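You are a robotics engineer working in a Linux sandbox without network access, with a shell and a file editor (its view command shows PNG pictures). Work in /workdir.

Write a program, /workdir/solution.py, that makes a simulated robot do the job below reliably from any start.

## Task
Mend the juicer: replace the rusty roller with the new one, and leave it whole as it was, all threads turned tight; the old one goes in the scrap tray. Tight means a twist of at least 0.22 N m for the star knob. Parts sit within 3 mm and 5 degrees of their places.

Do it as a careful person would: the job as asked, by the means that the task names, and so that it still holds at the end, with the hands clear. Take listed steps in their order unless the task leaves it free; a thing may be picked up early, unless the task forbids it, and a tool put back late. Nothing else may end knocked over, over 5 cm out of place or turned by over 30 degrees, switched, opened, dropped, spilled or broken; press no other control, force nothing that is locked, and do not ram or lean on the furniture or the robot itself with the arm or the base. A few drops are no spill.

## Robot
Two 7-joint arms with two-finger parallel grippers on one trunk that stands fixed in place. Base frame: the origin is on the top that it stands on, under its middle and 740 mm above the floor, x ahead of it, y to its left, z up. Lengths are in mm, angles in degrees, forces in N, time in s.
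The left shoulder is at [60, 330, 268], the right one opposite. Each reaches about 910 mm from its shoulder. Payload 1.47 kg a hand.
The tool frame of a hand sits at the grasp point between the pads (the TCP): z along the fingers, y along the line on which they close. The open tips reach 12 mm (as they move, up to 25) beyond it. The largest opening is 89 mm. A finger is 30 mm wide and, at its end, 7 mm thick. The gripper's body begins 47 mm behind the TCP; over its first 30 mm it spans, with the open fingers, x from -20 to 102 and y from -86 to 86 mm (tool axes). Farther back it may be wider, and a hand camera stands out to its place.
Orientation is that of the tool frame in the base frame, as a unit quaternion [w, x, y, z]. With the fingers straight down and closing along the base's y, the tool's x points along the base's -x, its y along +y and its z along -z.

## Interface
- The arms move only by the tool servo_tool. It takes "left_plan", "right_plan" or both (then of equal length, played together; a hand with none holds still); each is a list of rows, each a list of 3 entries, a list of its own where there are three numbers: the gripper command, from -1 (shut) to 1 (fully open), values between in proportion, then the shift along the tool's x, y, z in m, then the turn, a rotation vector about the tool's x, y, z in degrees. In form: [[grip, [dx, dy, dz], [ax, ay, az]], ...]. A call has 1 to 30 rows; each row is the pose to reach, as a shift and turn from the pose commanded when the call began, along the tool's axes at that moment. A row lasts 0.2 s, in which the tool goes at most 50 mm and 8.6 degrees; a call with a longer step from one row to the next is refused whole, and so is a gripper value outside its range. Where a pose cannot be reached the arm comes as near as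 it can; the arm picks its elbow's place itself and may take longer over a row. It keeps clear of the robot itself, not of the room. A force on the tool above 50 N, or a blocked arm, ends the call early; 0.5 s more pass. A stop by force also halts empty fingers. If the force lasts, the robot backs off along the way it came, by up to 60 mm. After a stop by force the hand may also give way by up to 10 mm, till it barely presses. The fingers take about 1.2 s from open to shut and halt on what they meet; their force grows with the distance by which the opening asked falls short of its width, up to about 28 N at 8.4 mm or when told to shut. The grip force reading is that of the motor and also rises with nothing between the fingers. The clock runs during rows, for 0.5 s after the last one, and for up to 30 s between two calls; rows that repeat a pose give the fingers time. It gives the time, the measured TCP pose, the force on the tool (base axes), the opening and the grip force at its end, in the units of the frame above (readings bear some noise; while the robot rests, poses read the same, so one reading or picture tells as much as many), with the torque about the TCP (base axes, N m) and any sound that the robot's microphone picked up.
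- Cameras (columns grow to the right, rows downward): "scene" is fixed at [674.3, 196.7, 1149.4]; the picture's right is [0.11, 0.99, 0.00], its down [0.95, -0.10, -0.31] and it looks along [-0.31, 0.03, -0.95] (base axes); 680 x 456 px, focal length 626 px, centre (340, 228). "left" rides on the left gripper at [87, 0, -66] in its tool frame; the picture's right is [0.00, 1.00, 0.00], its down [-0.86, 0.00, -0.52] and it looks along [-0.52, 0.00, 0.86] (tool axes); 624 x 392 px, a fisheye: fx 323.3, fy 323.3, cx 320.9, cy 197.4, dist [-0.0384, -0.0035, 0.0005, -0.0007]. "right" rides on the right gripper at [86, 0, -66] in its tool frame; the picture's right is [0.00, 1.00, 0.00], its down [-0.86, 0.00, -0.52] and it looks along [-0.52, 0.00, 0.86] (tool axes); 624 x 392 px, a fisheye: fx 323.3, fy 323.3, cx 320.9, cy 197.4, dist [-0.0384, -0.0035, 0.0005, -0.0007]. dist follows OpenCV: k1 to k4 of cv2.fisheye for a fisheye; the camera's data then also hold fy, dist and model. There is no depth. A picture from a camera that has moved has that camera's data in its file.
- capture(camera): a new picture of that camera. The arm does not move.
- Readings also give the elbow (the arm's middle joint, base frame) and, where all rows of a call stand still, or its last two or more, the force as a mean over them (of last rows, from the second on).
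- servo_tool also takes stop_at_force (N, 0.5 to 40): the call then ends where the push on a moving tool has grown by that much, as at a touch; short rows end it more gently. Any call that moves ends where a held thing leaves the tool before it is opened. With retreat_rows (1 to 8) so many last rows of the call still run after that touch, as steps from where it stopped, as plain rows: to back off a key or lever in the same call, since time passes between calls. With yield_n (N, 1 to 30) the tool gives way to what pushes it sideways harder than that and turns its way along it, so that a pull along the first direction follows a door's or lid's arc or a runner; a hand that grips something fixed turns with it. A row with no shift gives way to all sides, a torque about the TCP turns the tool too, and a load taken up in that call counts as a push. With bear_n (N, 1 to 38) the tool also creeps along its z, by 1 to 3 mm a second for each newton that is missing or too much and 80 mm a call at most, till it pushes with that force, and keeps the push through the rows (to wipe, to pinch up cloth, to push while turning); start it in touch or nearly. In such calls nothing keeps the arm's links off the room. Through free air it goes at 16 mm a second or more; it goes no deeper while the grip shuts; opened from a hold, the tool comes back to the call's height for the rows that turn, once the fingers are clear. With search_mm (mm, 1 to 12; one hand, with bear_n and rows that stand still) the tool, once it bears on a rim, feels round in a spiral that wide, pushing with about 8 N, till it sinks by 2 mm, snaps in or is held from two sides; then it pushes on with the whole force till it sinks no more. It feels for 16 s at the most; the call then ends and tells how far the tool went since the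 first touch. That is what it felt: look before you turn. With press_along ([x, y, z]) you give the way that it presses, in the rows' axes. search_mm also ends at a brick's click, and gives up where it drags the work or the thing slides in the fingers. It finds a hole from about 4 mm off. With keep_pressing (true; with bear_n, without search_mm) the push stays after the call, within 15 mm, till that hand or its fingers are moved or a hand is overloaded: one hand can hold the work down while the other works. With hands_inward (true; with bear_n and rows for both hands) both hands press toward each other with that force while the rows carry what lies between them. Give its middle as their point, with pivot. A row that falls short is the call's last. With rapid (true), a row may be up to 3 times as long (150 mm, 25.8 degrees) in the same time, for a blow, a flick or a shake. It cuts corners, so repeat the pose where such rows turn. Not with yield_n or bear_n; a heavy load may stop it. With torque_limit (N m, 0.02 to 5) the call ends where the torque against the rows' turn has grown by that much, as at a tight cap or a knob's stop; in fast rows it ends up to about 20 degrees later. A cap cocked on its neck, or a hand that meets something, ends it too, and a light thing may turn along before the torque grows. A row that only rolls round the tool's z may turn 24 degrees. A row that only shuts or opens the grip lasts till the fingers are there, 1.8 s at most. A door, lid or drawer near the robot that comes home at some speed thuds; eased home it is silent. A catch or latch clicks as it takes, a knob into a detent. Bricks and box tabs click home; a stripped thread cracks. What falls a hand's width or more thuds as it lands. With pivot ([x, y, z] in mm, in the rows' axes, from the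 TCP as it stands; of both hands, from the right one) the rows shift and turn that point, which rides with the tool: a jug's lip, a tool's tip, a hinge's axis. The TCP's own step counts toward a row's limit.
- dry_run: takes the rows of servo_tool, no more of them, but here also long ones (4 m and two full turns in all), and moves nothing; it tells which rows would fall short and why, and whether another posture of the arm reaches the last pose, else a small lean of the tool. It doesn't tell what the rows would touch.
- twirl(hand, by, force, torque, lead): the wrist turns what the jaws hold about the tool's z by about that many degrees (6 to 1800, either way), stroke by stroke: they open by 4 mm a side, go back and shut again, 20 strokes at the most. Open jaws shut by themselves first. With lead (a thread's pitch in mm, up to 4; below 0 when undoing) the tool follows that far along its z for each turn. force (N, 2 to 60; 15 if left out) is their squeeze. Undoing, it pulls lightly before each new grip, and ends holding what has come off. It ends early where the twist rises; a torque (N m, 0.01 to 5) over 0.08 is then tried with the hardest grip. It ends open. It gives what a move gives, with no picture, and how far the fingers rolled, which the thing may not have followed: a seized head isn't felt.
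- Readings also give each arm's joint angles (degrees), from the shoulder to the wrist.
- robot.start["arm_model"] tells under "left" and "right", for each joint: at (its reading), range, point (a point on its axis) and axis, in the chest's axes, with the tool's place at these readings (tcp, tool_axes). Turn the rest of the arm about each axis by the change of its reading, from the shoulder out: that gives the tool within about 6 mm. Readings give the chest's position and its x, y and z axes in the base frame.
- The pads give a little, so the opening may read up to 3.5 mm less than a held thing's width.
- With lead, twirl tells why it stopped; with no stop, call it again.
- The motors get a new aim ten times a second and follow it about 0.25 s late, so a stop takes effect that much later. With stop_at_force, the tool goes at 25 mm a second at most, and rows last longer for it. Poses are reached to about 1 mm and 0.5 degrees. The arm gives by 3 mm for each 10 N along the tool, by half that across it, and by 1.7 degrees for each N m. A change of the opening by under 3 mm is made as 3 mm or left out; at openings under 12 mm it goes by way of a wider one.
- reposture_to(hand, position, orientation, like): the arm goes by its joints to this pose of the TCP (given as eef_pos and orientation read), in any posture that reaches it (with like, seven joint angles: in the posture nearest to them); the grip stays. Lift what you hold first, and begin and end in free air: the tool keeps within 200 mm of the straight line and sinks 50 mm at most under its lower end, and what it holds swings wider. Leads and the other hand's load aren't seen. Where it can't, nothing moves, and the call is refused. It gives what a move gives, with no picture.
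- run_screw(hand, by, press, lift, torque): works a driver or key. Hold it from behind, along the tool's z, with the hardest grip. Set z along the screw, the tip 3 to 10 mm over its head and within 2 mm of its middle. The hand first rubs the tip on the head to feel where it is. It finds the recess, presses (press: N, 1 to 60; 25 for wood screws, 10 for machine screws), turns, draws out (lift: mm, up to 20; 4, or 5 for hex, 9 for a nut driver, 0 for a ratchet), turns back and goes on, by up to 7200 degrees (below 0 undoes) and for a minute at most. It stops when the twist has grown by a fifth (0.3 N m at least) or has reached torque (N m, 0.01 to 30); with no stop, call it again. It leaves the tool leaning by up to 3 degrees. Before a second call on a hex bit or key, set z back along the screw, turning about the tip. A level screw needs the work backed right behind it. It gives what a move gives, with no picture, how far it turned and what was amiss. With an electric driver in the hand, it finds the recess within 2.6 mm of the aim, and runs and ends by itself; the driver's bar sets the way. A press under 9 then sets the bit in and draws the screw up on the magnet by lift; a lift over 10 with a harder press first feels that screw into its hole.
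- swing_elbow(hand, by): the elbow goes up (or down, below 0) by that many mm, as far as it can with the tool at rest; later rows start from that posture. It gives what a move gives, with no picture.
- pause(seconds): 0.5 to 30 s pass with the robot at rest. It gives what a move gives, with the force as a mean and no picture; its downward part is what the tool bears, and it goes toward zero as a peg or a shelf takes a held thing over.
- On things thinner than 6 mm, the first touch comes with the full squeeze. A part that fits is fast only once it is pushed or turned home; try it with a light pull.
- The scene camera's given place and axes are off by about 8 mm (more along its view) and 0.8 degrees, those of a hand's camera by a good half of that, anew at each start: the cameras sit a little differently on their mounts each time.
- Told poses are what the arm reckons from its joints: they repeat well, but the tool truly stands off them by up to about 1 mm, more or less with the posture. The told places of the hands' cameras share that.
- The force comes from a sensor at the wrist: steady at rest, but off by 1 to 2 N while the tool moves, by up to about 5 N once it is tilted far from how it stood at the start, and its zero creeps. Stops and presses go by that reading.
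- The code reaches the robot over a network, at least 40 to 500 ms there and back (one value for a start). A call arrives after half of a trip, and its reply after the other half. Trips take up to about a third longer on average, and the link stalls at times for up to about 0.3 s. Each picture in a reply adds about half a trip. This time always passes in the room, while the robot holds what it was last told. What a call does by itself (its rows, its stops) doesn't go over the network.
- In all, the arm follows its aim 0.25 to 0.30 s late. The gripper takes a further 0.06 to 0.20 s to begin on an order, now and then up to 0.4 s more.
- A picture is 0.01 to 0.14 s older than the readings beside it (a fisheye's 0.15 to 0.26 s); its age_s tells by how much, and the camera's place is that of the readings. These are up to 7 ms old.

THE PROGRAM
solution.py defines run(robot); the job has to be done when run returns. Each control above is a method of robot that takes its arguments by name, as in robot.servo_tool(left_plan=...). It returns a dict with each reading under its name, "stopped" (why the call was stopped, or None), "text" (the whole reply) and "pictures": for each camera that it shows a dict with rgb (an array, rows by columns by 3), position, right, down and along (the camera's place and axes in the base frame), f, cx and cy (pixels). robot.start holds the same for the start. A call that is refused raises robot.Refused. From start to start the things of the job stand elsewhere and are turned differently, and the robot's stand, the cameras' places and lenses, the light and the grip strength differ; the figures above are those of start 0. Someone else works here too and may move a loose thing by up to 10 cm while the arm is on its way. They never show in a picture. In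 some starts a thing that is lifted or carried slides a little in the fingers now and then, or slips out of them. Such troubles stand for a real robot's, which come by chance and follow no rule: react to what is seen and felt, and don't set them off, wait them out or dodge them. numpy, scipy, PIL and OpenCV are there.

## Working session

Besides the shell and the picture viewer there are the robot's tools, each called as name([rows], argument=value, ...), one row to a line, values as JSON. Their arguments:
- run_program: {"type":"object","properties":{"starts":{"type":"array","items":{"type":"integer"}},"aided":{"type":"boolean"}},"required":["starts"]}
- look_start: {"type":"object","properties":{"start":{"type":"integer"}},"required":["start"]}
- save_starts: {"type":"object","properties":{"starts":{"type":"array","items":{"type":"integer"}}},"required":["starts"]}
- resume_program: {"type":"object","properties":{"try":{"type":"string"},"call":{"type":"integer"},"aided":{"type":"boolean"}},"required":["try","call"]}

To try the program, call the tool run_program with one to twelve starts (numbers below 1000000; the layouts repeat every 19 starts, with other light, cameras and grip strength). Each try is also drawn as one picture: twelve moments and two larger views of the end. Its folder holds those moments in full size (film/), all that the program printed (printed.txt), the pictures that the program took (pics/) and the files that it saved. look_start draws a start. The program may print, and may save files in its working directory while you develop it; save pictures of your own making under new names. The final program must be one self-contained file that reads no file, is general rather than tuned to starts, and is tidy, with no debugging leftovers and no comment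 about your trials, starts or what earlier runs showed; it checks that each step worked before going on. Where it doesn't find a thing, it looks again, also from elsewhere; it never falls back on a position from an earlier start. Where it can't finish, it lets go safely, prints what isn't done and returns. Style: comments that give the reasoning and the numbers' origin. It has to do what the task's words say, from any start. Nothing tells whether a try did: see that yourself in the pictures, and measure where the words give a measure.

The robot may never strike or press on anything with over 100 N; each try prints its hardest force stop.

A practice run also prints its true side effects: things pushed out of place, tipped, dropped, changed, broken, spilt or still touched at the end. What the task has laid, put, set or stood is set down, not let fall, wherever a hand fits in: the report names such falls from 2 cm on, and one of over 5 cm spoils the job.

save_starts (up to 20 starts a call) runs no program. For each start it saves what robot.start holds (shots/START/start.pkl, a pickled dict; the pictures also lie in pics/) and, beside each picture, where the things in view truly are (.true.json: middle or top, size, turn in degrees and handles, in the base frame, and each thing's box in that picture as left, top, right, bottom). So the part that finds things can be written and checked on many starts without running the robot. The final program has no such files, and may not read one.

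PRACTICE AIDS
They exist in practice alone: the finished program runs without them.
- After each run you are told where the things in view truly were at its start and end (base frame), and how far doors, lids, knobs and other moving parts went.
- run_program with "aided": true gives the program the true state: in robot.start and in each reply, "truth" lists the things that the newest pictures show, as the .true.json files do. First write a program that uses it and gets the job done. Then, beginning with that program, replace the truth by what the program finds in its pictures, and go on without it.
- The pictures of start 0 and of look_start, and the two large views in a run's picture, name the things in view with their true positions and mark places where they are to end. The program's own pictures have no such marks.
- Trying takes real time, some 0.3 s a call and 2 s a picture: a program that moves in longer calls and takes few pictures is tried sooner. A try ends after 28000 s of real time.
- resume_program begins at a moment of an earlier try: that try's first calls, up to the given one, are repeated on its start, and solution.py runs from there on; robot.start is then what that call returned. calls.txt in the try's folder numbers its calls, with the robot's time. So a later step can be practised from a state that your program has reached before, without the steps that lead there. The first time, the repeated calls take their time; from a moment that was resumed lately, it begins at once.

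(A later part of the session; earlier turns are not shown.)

View /workdir/tmp/a.png

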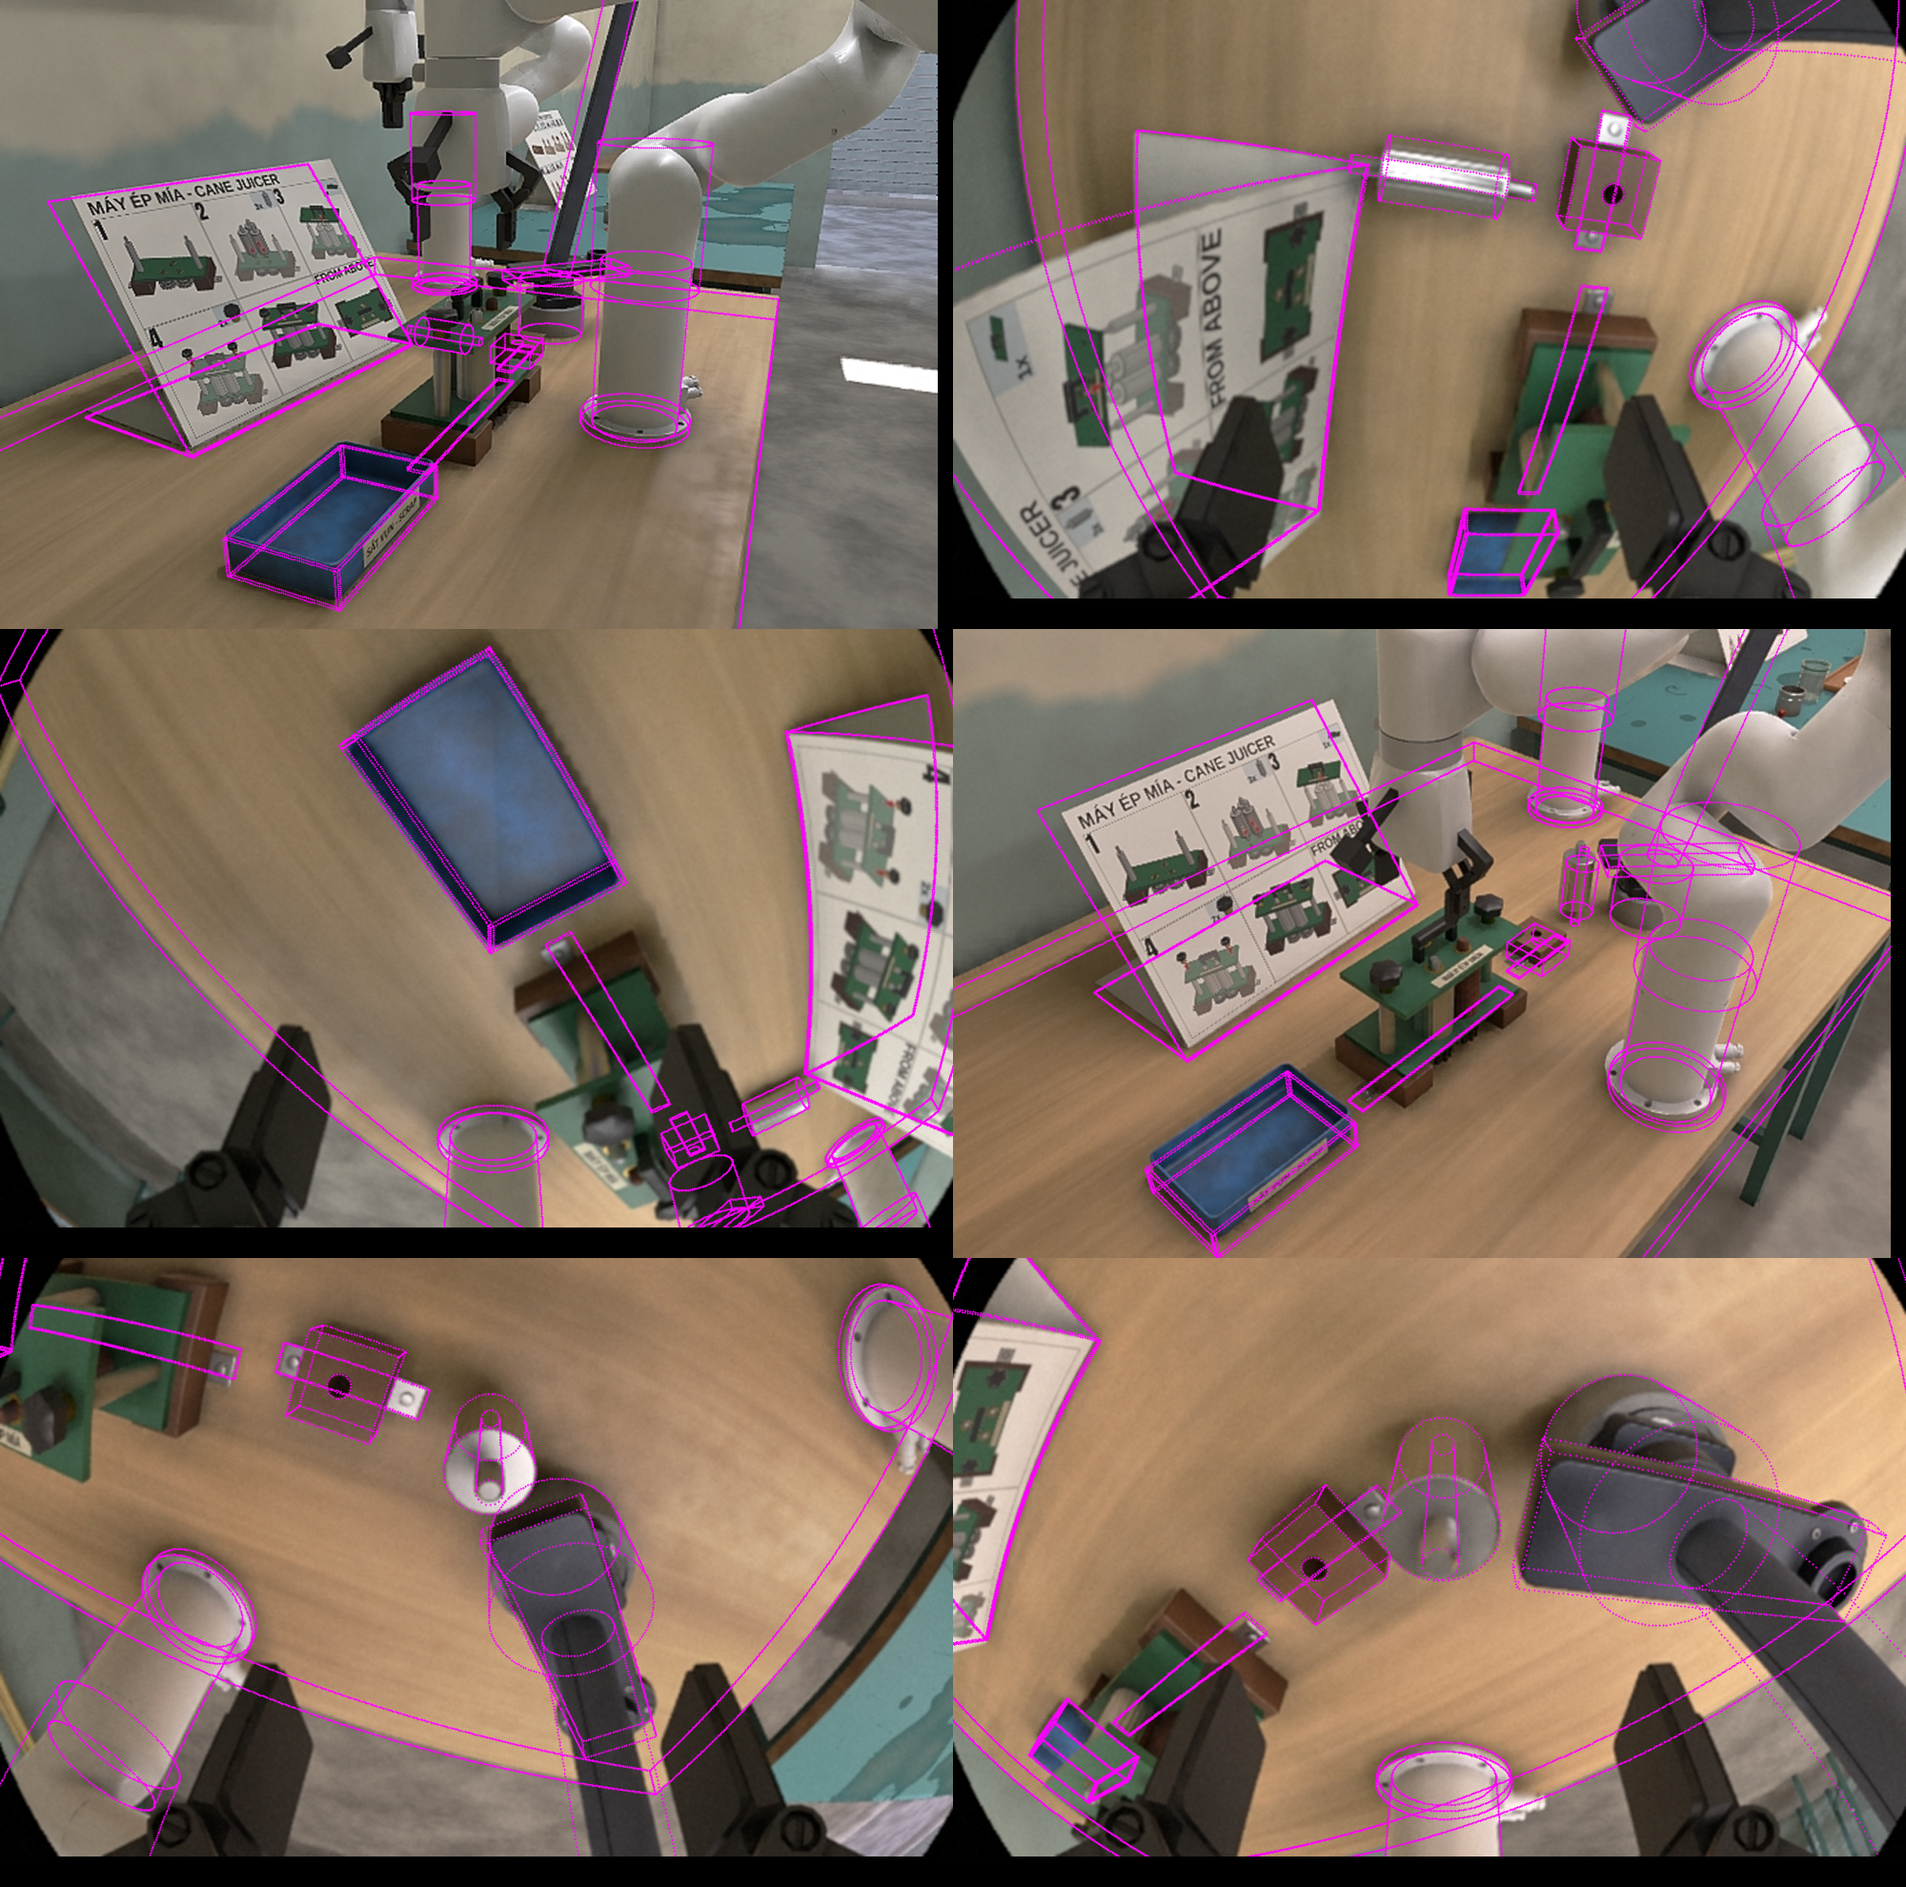

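```bash
cd /workdir && ls -la . src dev tmp runs | head -120 && wc -l src/*.py dev/*.py
```

```text
.:
total 68
drwxr-xr-x  9 agent agent  4096 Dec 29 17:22 .
drwxr-xr-x 22 root  root   4096 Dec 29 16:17 ..
-rw-r--r--  1 agent agent   153 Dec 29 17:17 build.py
drwxr-xr-x  2 agent agent  4096 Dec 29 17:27 dev
drwxr-xr-x  2 agent agent  4096 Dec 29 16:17 pics
drwxr-xr-x 20 agent agent  4096 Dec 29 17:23 runs
drwxr-xr-x 30 agent agent  4096 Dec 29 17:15 shots
-rw-r--r--  1 agent agent 25922 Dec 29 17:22 solution.py
drwxr-xr-x  2 agent agent  4096 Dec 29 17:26 src
drwxr-xr-x  3 agent agent  4096 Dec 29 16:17 start0
drwxr-xr-x  2 agent agent  4096 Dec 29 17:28 tmp

dev:
total 56
drwxr-xr-x 2 agent agent 4096 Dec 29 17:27 .
drwxr-xr-x 9 agent agent 4096 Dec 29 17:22 ..
-rw-r--r-- 1 agent agent 1053 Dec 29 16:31 e1.py
-rw-r--r-- 1 agent agent 1586 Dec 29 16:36 e2.py
-rw-r--r-- 1 agent agent 2436 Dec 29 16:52 e3.py
-rw-r--r-- 1 agent agent 2105 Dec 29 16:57 e4.py
-rw-r--r-- 1 agent agent 1485 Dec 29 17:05 e5.py
-rw-r--r-- 1 agent agent 1887 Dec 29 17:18 fake.py
-rw-r--r-- 1 agent agent 1484 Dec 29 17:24 logs.py
-rw-r--r-- 1 agent agent 2342 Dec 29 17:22 rec.py
-rw-r--r-- 1 agent agent 2058 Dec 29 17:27 refine.py
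-rw-r--r-- 1 agent agent 2885 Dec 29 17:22 survey.py
-rw-r--r-- 1 agent agent 2206 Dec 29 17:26 vt.py
-rw-r--r-- 1 agent agent 2917 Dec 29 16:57 xlib.py

runs:
total 80
drwxr-xr-x 20 agent agent 4096 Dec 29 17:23 .
drwxr-xr-x  9 agent agent 4096 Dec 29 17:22 ..
drwxr-xr-x  4 agent agent 4096 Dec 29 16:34 002_start4
drwxr-xr-x  4 agent agent 4096 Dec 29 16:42 003_start4
drwxr-xr-x  4 agent agent 4096 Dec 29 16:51 004_start4
drwxr-xr-x  4 agent agent 4096 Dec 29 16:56 005_start4
drwxr-xr-x  4 agent agent 4096 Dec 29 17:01 006_start4
drwxr-xr-x  4 agent agent 4096 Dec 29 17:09 007_start4
drwxr-xr-x  4 agent agent 4096 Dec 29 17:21 010_start5
drwxr-xr-x  4 agent agent 4096 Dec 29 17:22 010_start7
drwxr-xr-x  4 agent agent 4096 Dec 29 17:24 011_start0
drwxr-xr-x  4 agent agent 4096 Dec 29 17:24 011_start1
drwxr-xr-x  4 agent agent 4096 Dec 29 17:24 011_start13
drwxr-xr-x  4 agent agent 4096 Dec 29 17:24 011_start14
drwxr-xr-x  4 agent agent 4096 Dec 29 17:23 011_start17
drwxr-xr-x  4 agent agent 4096 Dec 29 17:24 011_start18
drwxr-xr-x  4 agent agent 4096 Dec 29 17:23 011_start2
drwxr-xr-x  4 agent agent 4096 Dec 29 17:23 011_start3
drwxr-xr-x  4 agent agent 4096 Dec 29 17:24 011_start8
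drwxr-xr-x  4 agent agent 4096 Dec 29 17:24 011_start9

src:
total 56
drwxr-xr-x 2 agent agent  4096 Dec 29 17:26 .
drwxr-xr-x 9 agent agent  4096 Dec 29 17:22 ..
-rw-r--r-- 1 agent agent   386 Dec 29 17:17 0_head.py
-rw-r--r-- 1 agent agent  5400 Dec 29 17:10 a_geometry.py
-rw-r--r-- 1 agent agent  3328 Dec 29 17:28 b_things.py
-rw-r--r-- 1 agent agent 12683 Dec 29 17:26 f_vision.py
-rw-r--r-- 1 agent agent  2082 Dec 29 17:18 k_kin.py
-rw-r--r-- 1 agent agent 11221 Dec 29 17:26 m_arm.py

tmp:
total 23792
drwxr-xr-x 2 agent agent    4096 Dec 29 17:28 .
drwxr-xr-x 9 agent agent    4096 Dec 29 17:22 ..
-rw-r--r-- 1 agent agent 5115392 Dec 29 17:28 a.png
-rw-r--r-- 1 agent agent 4141902 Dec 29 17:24 b.png
-rw-r--r-- 1 agent agent    4144 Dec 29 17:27 cal.pkl
-rw-r--r-- 1 agent agent 3207356 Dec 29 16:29 h0.png
-rw-r--r-- 1 agent agent 3088568 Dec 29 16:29 h1.png
-rw-r--r-- 1 agent agent    1160 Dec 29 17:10 kt.py
-rw-r--r-- 1 agent agent    1234 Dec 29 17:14 lay.py
-rw-r--r-- 1 agent agent 2764339 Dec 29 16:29 m0.png
-rw-r--r-- 1 agent agent 2603346 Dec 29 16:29 m1.png
-rw-r--r-- 1 agent agent 2843892 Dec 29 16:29 m2.png
-rw-r--r-- 1 agent agent  517107 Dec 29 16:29 m3.png
-rw-r--r-- 1 agent agent     907 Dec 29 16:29 mont.py
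-rw-r--r-- 1 agent agent    1492 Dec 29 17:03 ortho.py
-rw-r--r-- 1 agent agent     572 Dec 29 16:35 sheet.py
-rw-r--r-- 1 agent agent     982 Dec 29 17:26 t1.py
-rw-r--r-- 1 agent agent    1304 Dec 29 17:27 t2.py
-rw-r--r-- 1 agent agent    1296 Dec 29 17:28 t3.py
-rw-r--r-- 1 agent agent     978 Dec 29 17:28 t4.py
-rw-r--r-- 1 agent agent    1036 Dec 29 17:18 why.py
-rw-r--r-- 1 agent agent     921 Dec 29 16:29 z.py
   21 src/0_head.py
  163 src/a_geometry.py
   65 src/b_things.py
  235 src/f_vision.py
   44 src/k_kin.py
  234 src/m_arm.py
   26 dev/e1.py
   30 dev/e2.py
   43 dev/e3.py
   41 dev/e4.py
   26 dev/e5.py
   31 dev/fake.py
   29 dev/logs.py
   35 dev/rec.py
   41 dev/refine.py
   54 dev/survey.py
   39 dev/vt.py
   59 dev/xlib.py
 1216 total
```

```bash
cd /workdir && cat src/0_head.py src/a_geometry.py src/b_things.py
```

```text
"""Mend the cane juicer: swap its rusty roller for the new one.

Lengths are in mm, angles in degrees, forces in N, torques in N m.
"""

import itertools
import math

import cv2
import numpy as np
from scipy.spatial.transform import Rotation


class Trouble(Exception):
    """A step did not work out."""


class Lost(Trouble):
    """The thing that was held has left the fingers."""


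# ---------------------------------------------------------------------------
# Geometry
# ---------------------------------------------------------------------------

UP = np.array([0.0, 0.0, 1.0])


def unit(v):
    return v / np.linalg.norm(v)


def wrap(angle):
    return (angle + 180.0) % 360.0 - 180.0


def bearing(v):
    return math.degrees(math.atan2(v[1], v[0]))


def level(angle):
    """The level unit vector with this bearing."""
    return np.array([math.cos(math.radians(angle)), math.sin(math.radians(angle)), 0.0])


def turn(axis, angle):
    x, y, z = axis
    cross = np.array([[0.0, -z, y], [z, 0.0, -x], [-y, x, 0.0]])
    a = math.radians(angle)
    return np.eye(3) + math.sin(a) * cross + (1.0 - math.cos(a)) * cross @ cross


def turn_vector(matrix):
    return Rotation.from_matrix(matrix).as_rotvec(degrees=True)


class Frame:
    """A rigid pose: its axes (as columns) and its origin."""

    def __init__(self, origin=(0.0, 0.0, 0.0), axes=None):
        self.p = np.array(origin, float)
        self.R = np.eye(3) if axes is None else np.array(axes, float)

    def __call__(self, points):
        return np.asarray(points, float) @ self.R.T + self.p

    def __mul__(self, other):
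        return Frame(self(other.p), self.R @ other.R)

    def local(self, points):
        return (np.asarray(points, float) - self.p) @ self.R

    def inverse(self):
        return Frame(-self.R.T @ self.p, self.R.T)

    def shifted(self, by):
        return Frame(self.p + by, self.R)

    def nudged(self, six):
        """Shifted by six[:3] mm and turned by six[3:] degrees, in its own axes."""
        return self * Frame(six[:3], Rotation.from_rotvec(six[3:], degrees=True).as_matrix())

    @property
    def yaw(self):
        return bearing(self.R[:, 0])


def upright(origin, yaw=0.0):
    return Frame(origin, turn(UP, yaw))


def pointing(origin, axis):
    """A frame whose z is this axis and whose y is level."""
    axis = unit(np.asarray(axis, float))
    y = np.cross(UP, axis)
    y = unit(y) if np.linalg.norm(y) > 1e-6 else np.array([0.0, 1.0, 0.0])
    return Frame(origin, np.column_stack([np.cross(y, axis), y, axis]))


def hand_pose(point, heading, tilt=0.0):
    """The tool with its fingers down and its camera toward this bearing.

    A tilt about the closing line raises the camera's side.
    """
    x = level(heading)
    axes = np.column_stack([x, np.cross(-UP, x), -UP])
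    return Frame(point, axes @ turn((0.0, 1.0, 0.0), tilt))


def heading_of(pose):
    return bearing(np.cross(pose.R[:, 1], -UP))


def tilt_of(pose):
    return math.degrees(math.atan2(pose.R[:, 2] @ level(heading_of(pose)), -pose.R[2, 2]))


class Solid:
    """A box, or a cylinder along its own z, with the name of its paint."""

    def __init__(self, frame, half, is_round, paint):
        self.frame, self.half = frame, np.array(half, float)
        self.is_round, self.paint = is_round, paint

    def placed(self, frame):
        return Solid(frame * self.frame, self.half, self.is_round, self.paint)

    def grown(self, by):
        return Solid(self.frame, self.half + by, self.is_round, self.paint)

    def distance(self, points):
        """How far the points lie outside the surface (below zero inside)."""
        q = np.abs(self.frame.local(points))
        if self.is_round:
            q = np.stack([np.hypot(q[..., 0], q[..., 1]), q[..., 2]], -1) - self.half[1:]
        else:
            q = q - self.half
        return np.linalg.norm(np.maximum(q, 0.0), axis=-1) + np.minimum(q.max(-1), 0.0)

    def depth(self, eye, rays):
        """How far each unit ray from the eye goes till it enters (inf for a miss)."""
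        out = np.full(len(rays), np.inf)
        to = self.frame.p - eye
        slack = to @ to - self.half @ self.half
        near = np.flatnonzero(rays @ to > math.sqrt(slack)) if slack > 0 else np.arange(len(rays))
        o, d = self.frame.local(eye), rays[near] @ self.frame.R + 1e-9
        first, second = (-self.half - o) / d, (self.half - o) / d
        enter, leave = np.minimum(first, second).max(1), np.maximum(first, second).min(1)
        if self.is_round:
            a, b = (d[:, :2] ** 2).sum(1), d[:, :2] @ o[:2]
            square = b * b - a * (o[:2] @ o[:2] - self.half[0] ** 2)
            root = np.sqrt(np.maximum(square, 0.0))
            enter = np.maximum(enter, (-b - root) / a)
            leave = np.where(square > 0, np.minimum(leave, (root - b) / a), -1.0)
        hit = (enter < leave) & (leave > 0)
        out[near[hit]] = np.maximum(enter[hit], 0.0)
        return out


def box(xs, ys, zs, paint):
    spans = np.array([xs, ys, zs], float)
    return Solid(Frame(spans.mean(1)), np.ptp(spans, axis=1) / 2, False, paint)


def post(x, y, radius, zs, paint):
    return Solid(Frame((x, y, np.mean(zs))), (radius, radius, np.ptp(zs) / 2), True, paint)


def rod(a, b, radius, paint):
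    a, b = np.asarray(a, float), np.asarray(b, float)
    half = (radius, radius, np.linalg.norm(b - a) / 2)
    return Solid(pointing((a + b) / 2, b - a), half, True, paint)


def placed(solids, frame):
    return [solid.placed(frame) for solid in solids]


def clearance(solids, points, radii=0.0):
    """For each ball, the gap to the nearest of the solids."""
    gaps = np.full(np.shape(points)[:-1], 1e4)
    for solid in solids:
        gaps = np.minimum(gaps, solid.distance(points))
    return gaps - radii


# ---------------------------------------------------------------------------
# The things, as measured in calibrated pictures and by touch
# ---------------------------------------------------------------------------

# The juicer's frame lies on the bench midway between the studs, x along the
# machine and y away from the label. Edges of the paint "unsure" aren't fitted.
STUDS = ((-84.0, 0.0), (84.0, 0.0))
BUSHES = ((23.5, -13.6), (-23.5, -13.6), (0.0, 27.1))
BED_TOP, ROLLER_SEAT, PLATE_SEAT, KNOB_SEAT, STUD_TOP = 43.0, 82.0, 123.0, 131.0, 143.0

BED = [box((-100, 100), (-43, 56), (35, BED_TOP), "green"),
       box((-110, -60), (-49.5, 62.5), (0, 35), "brown"),
       box((60, 110), (-49.5, 62.5), (0, 35), "brown")]
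FITTINGS = [box((-60, 60), (-43, 56), (0, 35), "unsure"), box((-134, 134), (-5, 18), (0, 3), "unsure")]
FITTINGS += [post(x, y, 9, (BED_TOP, PLATE_SEAT), "unsure") for x, y in STUDS]
FITTINGS += [post(x, y, 4, (PLATE_SEAT, STUD_TOP), "unsure") for x, y in STUDS]

# The plate's frame is on its underside, between the stud holes.
HANDLE_Y = 6.5
PLATE = [box((-100, 100), (-43, 56), (0, 8), "green"),
         box((-33, 33), (HANDLE_Y - 6.5, HANDLE_Y + 6.5), (32, 43), "black"),
         box((-31.5, -22.5), (HANDLE_Y - 5.5, HANDLE_Y + 5.5), (8, 32), "black"),
         box((22.5, 31.5), (HANDLE_Y - 5.5, HANDLE_Y + 5.5), (8, 32), "black")]
PLATE_MARKS = [box((-45.2, 45.2), (-40.7, -27.4), (8, 8.1), "paper")]
PLATE_MARKS += [post(x, y, 10.5, (8, 8.1), "brass") for x, y in BUSHES]
PLATE_MARKS += [post(x, y, 7, (8, 8.2), "unsure") for x, y in BUSHES]

# The knob's frame is under its sleeve.
KNOB = [post(0, 0, 17, (14, 27), "black"), post(0, 0, 8, (0, 14), "brass")]


def roller(side="unsure", ends="unsure"):
    """A roller about its middle, z along its axis."""
    return [post(0, 0, 22, (-39, 39), side), post(0, 0, 6, (-62, 62), side),
            post(0, 0, 21.9, (-39.1, 39.1), ends)]


TRAY = [box((-90, 90), (-55, 55), (0, 4), "blue")]
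TRAY += [box((x - 1.5, x + 1.5), (-55, 55), (0, 36), "blue") for x in (-88.5, 88.5)]
TRAY += [box((-90, 90), (y - 1.5, y + 1.5), (0, 36), "blue") for y in (-53.5, 53.5)]

# The block with a hole, in which a roller can stand.
BLOCK_TOP = 26.0
BLOCK = [box((-30, 30), (-30, 30), (0, BLOCK_TOP), "brown"), post(0, 0, 8, (26, 26.1), "hole"),
         box((-54, 54), (-11, 11), (0, 3), "unsure")]

# The leaflet's frame is the middle of its front edge; it leans back over its foot.
LEAFLET = [box((-210, 210), (0, 328), (-2, 0), "paper").placed(Frame(axes=turn((1, 0, 0), 54))),
           box((-210, 210), (2, 193), (0, 2), "unsure")]

# The mast between the two arms, in the base frame.
MAST = [post(0, 0, 50, (0, 92), "unsure"), box((-125, 73), (-28, 28), (90, 106), "unsure"),
        rod((-8, 0, 100), (-160, 0, 800), 22, "unsure")]

# The juicer is screwed to its bench, so the walls and the wall shelf with its
# brackets have their places in the juicer's frame.
BENCH = ((-700, 700), (-325, 535))
ROOM = [box(*BENCH, (-40, 0), "wood"),
        box((-1000, 1500), (550, 700), (-100, 1500), "unsure"),
        box((-1000, -875), (-1000, 700), (-100, 1500), "unsure"),
        box((-470, 440), (410, 550), (670, 715), "unsure"),
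        box((-365, -325), (410, 550), (570, 715), "unsure"),
        box((300, 340), (410, 550), (570, 715), "unsure")]
```

```bash
cd /workdir && cat src/f_vision.py src/k_kin.py
```

```text
# ---------------------------------------------------------------------------
# Seeing: a coarse search by colour, then a fit of the model's edges
# ---------------------------------------------------------------------------

# Typical colours, read from pictures. Only their differences across an edge
# are used, in logarithms, where brightness and colour cast cancel.
PAINTS = {"wood": (175, 142, 105), "green": (55, 105, 70), "black": (48, 46, 48),
          "brass": (150, 120, 40), "paper": (190, 185, 168), "brown": (115, 78, 62),
          "blue": (35, 72, 115), "steel": (150, 148, 145), "mirror": (125, 102, 72),
          "rust": (98, 58, 45), "hole": (30, 22, 16)}


def tones(rgb):
    """Two measures of hue, and brightness, which shadows and glare make less telling."""
    r, g, b = np.moveaxis(np.log(np.asarray(rgb, np.float32) + 12), -1, 0)
    return np.stack([r - g, b - g, 0.12 * (r + g + b)], -1)


def sample(image, pixels):
    grid = np.asarray(pixels, np.float32)
    return cv2.remap(image, grid[..., 0], grid[..., 1], cv2.INTER_LINEAR)


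class View:
    """A picture, its camera, and the fingers that stand in it."""

    def __init__(self, picture, mount=None, fingers=()):
        self.rgb = picture["rgb"].astype(np.float32)
        self.tones = tones(cv2.GaussianBlur(self.rgb, (0, 0), 0.7))
        axes = np.column_stack([picture["right"], picture["down"], picture["along"]])
        self.told = Frame(picture["position"], Rotation.from_matrix(axes).as_matrix())
        self.camera = self.told * (mount or Frame())
        self.focal = np.array([picture["f"], picture.get("fy") or picture["f"]], float)
        self.centre = np.array([picture["cx"], picture["cy"]], float)
        self.size = np.array(self.rgb.shape[1::-1])
        self.fingers = list(fingers)
        # The lens as a table from the angle off its axis to the distance from the centre.
        self.angles = np.linspace(0, 1.45, 600)
        if picture.get("model") == "fisheye":
            self.radii = self.angles * np.polyval([*picture["dist"][::-1], 1], self.angles ** 2)
        else:
            self.radii = np.tan(self.angles)

    def project(self, points, camera=None):
        q = (camera or self.camera).local(points)
        off = np.hypot(q[..., 0], q[..., 1]) + 1e-9
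        radius = np.interp(np.arctan2(off, q[..., 2]), self.angles, self.radii)
        return self.centre + self.focal * q[..., :2] * (radius / off)[..., None]

    def rays(self, pixels):
        xy = (pixels - self.centre) / self.focal
        radius = np.linalg.norm(xy, axis=-1, keepdims=True) + 1e-9
        angle = np.interp(radius, self.radii, self.angles)
        return np.concatenate([xy / radius * np.sin(angle), np.cos(angle)], -1) @ self.camera.R.T

    def holds(self, pixels, border=3):
        """Inside the picture, and inside the fisheye's black corners."""
        inside = ((pixels > border) & (pixels < self.size - 1 - border)).all(-1)
        return inside & (np.linalg.norm((pixels - self.centre) / self.focal, axis=-1) < 0.97)

    def cast(self, pixels, solids):
        """For each pixel, the paint of the nearest solid and its distance."""
        rays, solids = self.rays(pixels), list(solids) + self.fingers
        depths = np.array([np.full(len(rays), 1e5)] + [solid.depth(self.camera.p, rays) for solid in solids])
        return np.array(["none"] + [solid.paint for solid in solids])[depths.argmin(0)], depths.min(0)


def edges(solid, eye, spacing):
    """Points on a solid's edges and outline as seen from the eye, with their directions."""
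    lines, (a, b, c) = [], solid.half
    points, ways = [], []
    if solid.is_round:
        angles = np.linspace(0, 2 * np.pi, max(12, int(2 * np.pi * a / spacing)), endpoint=False)
        ring = np.column_stack([np.cos(angles), np.sin(angles), 0 * angles])
        for z in (c, -c) if c > 0.5 else (c,):
            points.append(a * ring + z * UP)
            ways.append(np.cross(UP, ring))
        x, y, _ = solid.frame.local(eye)
        if math.hypot(x, y) > a:
            spread = math.degrees(math.acos(a / math.hypot(x, y)))
            lines = [(a * level(bearing((x, y)) + side * spread), 2) for side in (-1, 1)]
    else:
        for axis, signs in itertools.product(range(3), itertools.product((-1, 1), repeat=2)):
            middle = np.insert(signs, axis, 0) * solid.half
            if c > 0.5 or middle[2] > 0:
                lines.append((middle, axis))
    for middle, axis in lines:
        count = int(2 * solid.half[axis] / spacing)
        along = (np.arange(count) + 0.5) / max(count, 1) * 2 - 1
        points.append(middle + np.outer(along * solid.half[axis], np.eye(3)[axis]))
        ways.append(np.tile(np.eye(3)[axis], (count, 1)))
    return solid.frame(np.vstack(points)), np.vstack(ways) @ solid.frame.R.T


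def expected_edges(view, solids, scenery):
    """The edge points that should show: places, pixels, normals and the step in tone."""
    eye = view.camera.p
    apart = np.linalg.norm(solids[0].frame.p - eye) / view.focal[0]
    found = [edges(solid, eye, apart * max(3.5, solid.half.max() / 18)) for solid in solids]
    points, ways = (np.vstack(part) for part in zip(*found))
    pixels = view.project(points)
    normals = (view.project(points + 0.2 * ways) - pixels)[:, ::-1] * (1, -1)
    normals /= np.linalg.norm(normals, axis=1, keepdims=True) + 1e-12
    inside = view.holds(pixels)
    points, pixels, normals = points[inside], pixels[inside], normals[inside]
    paints, depths = view.cast(np.vstack([pixels - 1.3 * normals, pixels + 1.3 * normals]), solids + scenery)
    paints, depths = paints.reshape(2, -1), depths.reshape(2, -1)
    # One side of a true edge lies at the point's own distance; at a grazing outline, nearly.
    keep = (np.abs(depths - np.linalg.norm(points - eye, axis=1)) < 3 + 9 * apart).any(0)
    keep &= np.isin(paints, list(PAINTS)).all(0) & (paints[0] != paints[1])
    colours = np.array([[PAINTS[paint] for paint in side[keep]] for side in paints], float).reshape(2, -1, 3)
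    return points[keep], pixels[keep], normals[keep], np.diff(tones(colours), axis=0)[0]


def seek_edges(view, pixels, normals, steps, reach):
    """How far along its normal each edge really lies, and whether it was found."""
    offsets = np.arange(-reach - 2.5, reach + 2.51, 0.5)
    lines = pixels[:, None] + offsets[:, None] * normals[:, None]
    size = np.linalg.norm(steps, axis=1)
    profile = np.einsum("nkc,nc->nk", sample(view.tones, lines), steps / size[:, None])
    rise = profile[:, 7:-3] - profile[:, 3:-7]
    best = (rise * (1 - 0.5 * (offsets[5:-5] / reach) ** 2)).argmax(1)
    rows = np.arange(len(best))
    found = rise[rows, best] > np.maximum(0.2 * size, 0.035)
    # Logarithms shift a blurred edge toward its dark side, so it is centred on plain colours.
    colours = sample(view.rgb, lines)[rows[:, None], best[:, None] + np.arange(11)]
    change = np.einsum("nkc,nc->nk", np.diff(colours, axis=1), colours[:, 8] - colours[:, 2])
    weights = np.maximum(change, 0) ** 2 + 1e-6
    return offsets[best + 5] + weights @ np.linspace(-2.25, 2.25, 10) / weights.sum(1), found


def fit(views, model, pose, slack, scenery, reaches=(12, 8, 5, 3, 2), calibrate=False):
    """Moves the model till its edges lie on those in the views.

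    slack tells how far the pose may be off, along and about its own axes. With
    calibrate, the camera's seat on its mount is fitted too. Gives the pose and
    the share of the expected edges that are there.
    """
    # A hand camera sits about 5 mm and half a degree off its told place.
    slack = np.concatenate([slack, np.repeat((5.0, 0.5), 3) * calibrate])
    free, total, share = np.flatnonzero(slack), np.zeros(12), 0.0
    for reach in reaches:
        matches, expected = [], 0
        for view in views:
            points, pixels, normals, steps = expected_edges(view, placed(model, pose), scenery)
            if len(points):
                shifts, found = seek_edges(view, pixels, normals, steps, reach)
                goals = pixels + shifts[:, None] * normals
                matches.append((view, pose.local(points[found]), goals[found], normals[found]))
                expected += len(points)
        if sum(len(match[1]) for match in matches) < 15:
            return pose, 0.0

        def misses(change):
            thing = pose.nudged(change[:6])
            return np.concatenate([((view.project(thing(points), view.camera.nudged(change[6:])) - goals)
                                    * normals).sum(1) for view, points, goals, normals in matches])

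        errors, change = misses(np.zeros(12)), np.zeros(12)
        slopes = np.column_stack([(misses(0.05 * np.eye(12)[i]) - errors) / 0.05 for i in free])
        # Neighbouring points err alike, hence the heavy weight of the slack.
        stiffness = 4 / slack[free] ** 2
        for scale in np.geomspace(reach, max(0.2 * reach, 0.6), 6):
            weights = 1 / (1 + ((errors + slopes @ change[free]) / scale) ** 2) ** 2
            change[free] = -np.linalg.solve(slopes.T @ (slopes * weights[:, None]) + np.diag(stiffness),
                                            slopes.T @ (weights * errors) + stiffness * total[free])
        share = (np.abs(misses(change)) < 1.2).sum() / expected
        pose, total = pose.nudged(change[:6]), total + change
        for view in views:
            view.camera = view.camera.nudged(change[6:])
    return pose, share


def ramp(values, low, high):
    return np.clip((values - low) / (high - low), 0, 1)


def likeness(view, colour):
    """How much each pixel has this colour, from 0 to 1, judged against the bench's wood."""
    red, blue, light = np.moveaxis(view.tones, -1, 0)
    wooden = (red > 0.08) & (blue < -0.15) & (light > 1.5)
    wood = np.median(view.tones[wooden], 0) if wooden.sum() > 2000 else tones(PAINTS["wood"])
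    red, blue, light = np.moveaxis(view.tones - wood + tones(PAINTS["wood"]), -1, 0)
    dark = tones(PAINTS["wood"])[2] - light
    if colour == "green":
        return ramp(-red, 0.1, 0.25) * ramp(-blue, 0.05, 0.15)
    if colour == "blue":
        return ramp(blue - red, 0.15, 0.3) * ramp(blue, 0.05, 0.15)
    if colour == "black":
        return ramp(dark, 0.1, 0.2) * ramp(np.hypot(red, blue), 0.2, 0.12)
    if colour == "rust":
        return ramp(red, 0.24, 0.32) * ramp(dark, 0.03, 0.1)
    return ramp(red - blue, 0.33, 0.2) * ramp(red, -0.25, -0.1)


def search(views, colour, size, height, area, scenery, count=3):
    """The likeliest upright frames for a patch of this colour and size at this height.

    area is a frame and the spans of x and y in it. Pixels that show known things don't count.
    """
    frame, xs, ys = area
    cell = max(3.0, min(size) / 16)
    grid = np.stack(np.meshgrid(np.arange(*xs, cell), np.arange(*ys, cell), height), -1)[:, :, 0]
    places = frame(grid)
    total, weight = np.zeros((2,) + grid.shape[:2], np.float32)
    for view in views:
        coarse = np.stack(np.meshgrid(*(np.arange(0.0, n + 2, 3) for n in view.size)), -1)
        paints = view.cast(coarse.reshape(-1, 2), scenery)[0].reshape(coarse.shape[:2])
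        bare = (paints == "wood") | (paints == "none") & (not scenery)
        pixels = view.project(places)
        # Near and steep views tell the most.
        sight = view.camera.p - places
        worth = (sight[..., 2] / np.linalg.norm(sight, axis=-1)) ** 2 * view.holds(pixels)
        worth *= sample(cv2.erode(bare.astype(np.float32), np.ones((3, 3))), pixels / 3)
        total += worth * sample(likeness(view, colour).astype(np.float32), pixels)
        weight += worth
    evidence = total / (weight + 0.03)
    span = np.arange(-int(max(size) * 0.75 / cell) - 4, int(max(size) * 0.75 / cell) + 5) * cell
    offsets = np.stack(np.meshgrid(span, span, 0.0), -1)[:, :, 0]
    yaws = np.arange(0, 180, 1200 / max(size)) if len(size) == 2 else [0.0]
    scores = []
    for yaw in yaws:
        patch = Solid(upright((0, 0, 0), yaw), (size[0] / 2, size[-1] / 2, 1e3), len(size) == 1, colour)
        outside = patch.distance(offsets)
        inner, rim = outside < 0, (outside > cell) & (outside < 4 * cell)
        scores.append(cv2.filter2D(evidence, -1, (inner / inner.sum() - 0.7 * rim / rim.sum()),
                                   borderType=cv2.BORDER_CONSTANT))
    best, turns, frames = np.max(scores, 0), np.argmax(scores, 0), []
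    while len(frames) < count and best.max() > 0.12:
        peak = np.unravel_index(best.argmax(), best.shape)
        frames.append(upright(places[peak] * (1, 1, 0), frame.yaw + yaws[turns[peak]]))
        best[np.linalg.norm(grid - grid[peak], axis=-1) < 0.6 * min(size)] = 0
    return frames


# ---------------------------------------------------------------------------
# The arm
# ---------------------------------------------------------------------------

class Linkage:
    """One arm's joints, from robot.start["arm_model"], in the base frame."""

    def __init__(self, model, chest):
        self.zero = np.array(model["at"], float)
        self.range = np.array(model["range"], float)
        self.points = chest(model["point"])
        self.axes = [unit(chest.R @ axis) for axis in np.array(model["axis"], float)]
        self.tool = chest * Frame(model["tcp"], np.array(model["tool_axes"], float).T)
        self.shoulder = self.points[0]

    def forward(self, joints):
        """The tool's pose, and each joint's point and axis."""
        R, p = np.eye(3), np.zeros(3)
        points, axes = np.empty((7, 3)), np.empty((7, 3))
        for i, angle in enumerate(joints - self.zero):
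            points[i], axes[i] = R @ self.points[i] + p, R @ self.axes[i]
            R = R @ turn(self.axes[i], angle)
            p = points[i] - R @ self.points[i]
        return Frame(p, R) * self.tool, points, axes

    def follow(self, joints, pose):
        """The joints after a short step to the pose, or None if it is out of reach.

        The arm's own controller takes the least joint motion, and so does this.
        """
        for _ in range(7):
            tool, points, axes = self.forward(joints)
            spin = pose.R @ tool.R.T
            spin = np.array([spin[2, 1] - spin[1, 2], spin[0, 2] - spin[2, 0], spin[1, 0] - spin[0, 1]])
            error = np.concatenate([(pose.p - tool.p) / 300.0, spin / 2])
            if np.linalg.norm(error) < 0.002:
                inside = (joints > self.range[:, 0] + 3) & (joints < self.range[:, 1] - 3)
                return joints if inside.all() else None
            jacobian = np.vstack([np.cross(axes, tool.p - points).T / 300.0, axes.T])
            step = jacobian.T @ np.linalg.solve(jacobian @ jacobian.T + 1e-4 * np.eye(6), error)
            joints = joints + np.degrees(step)
        return None
```

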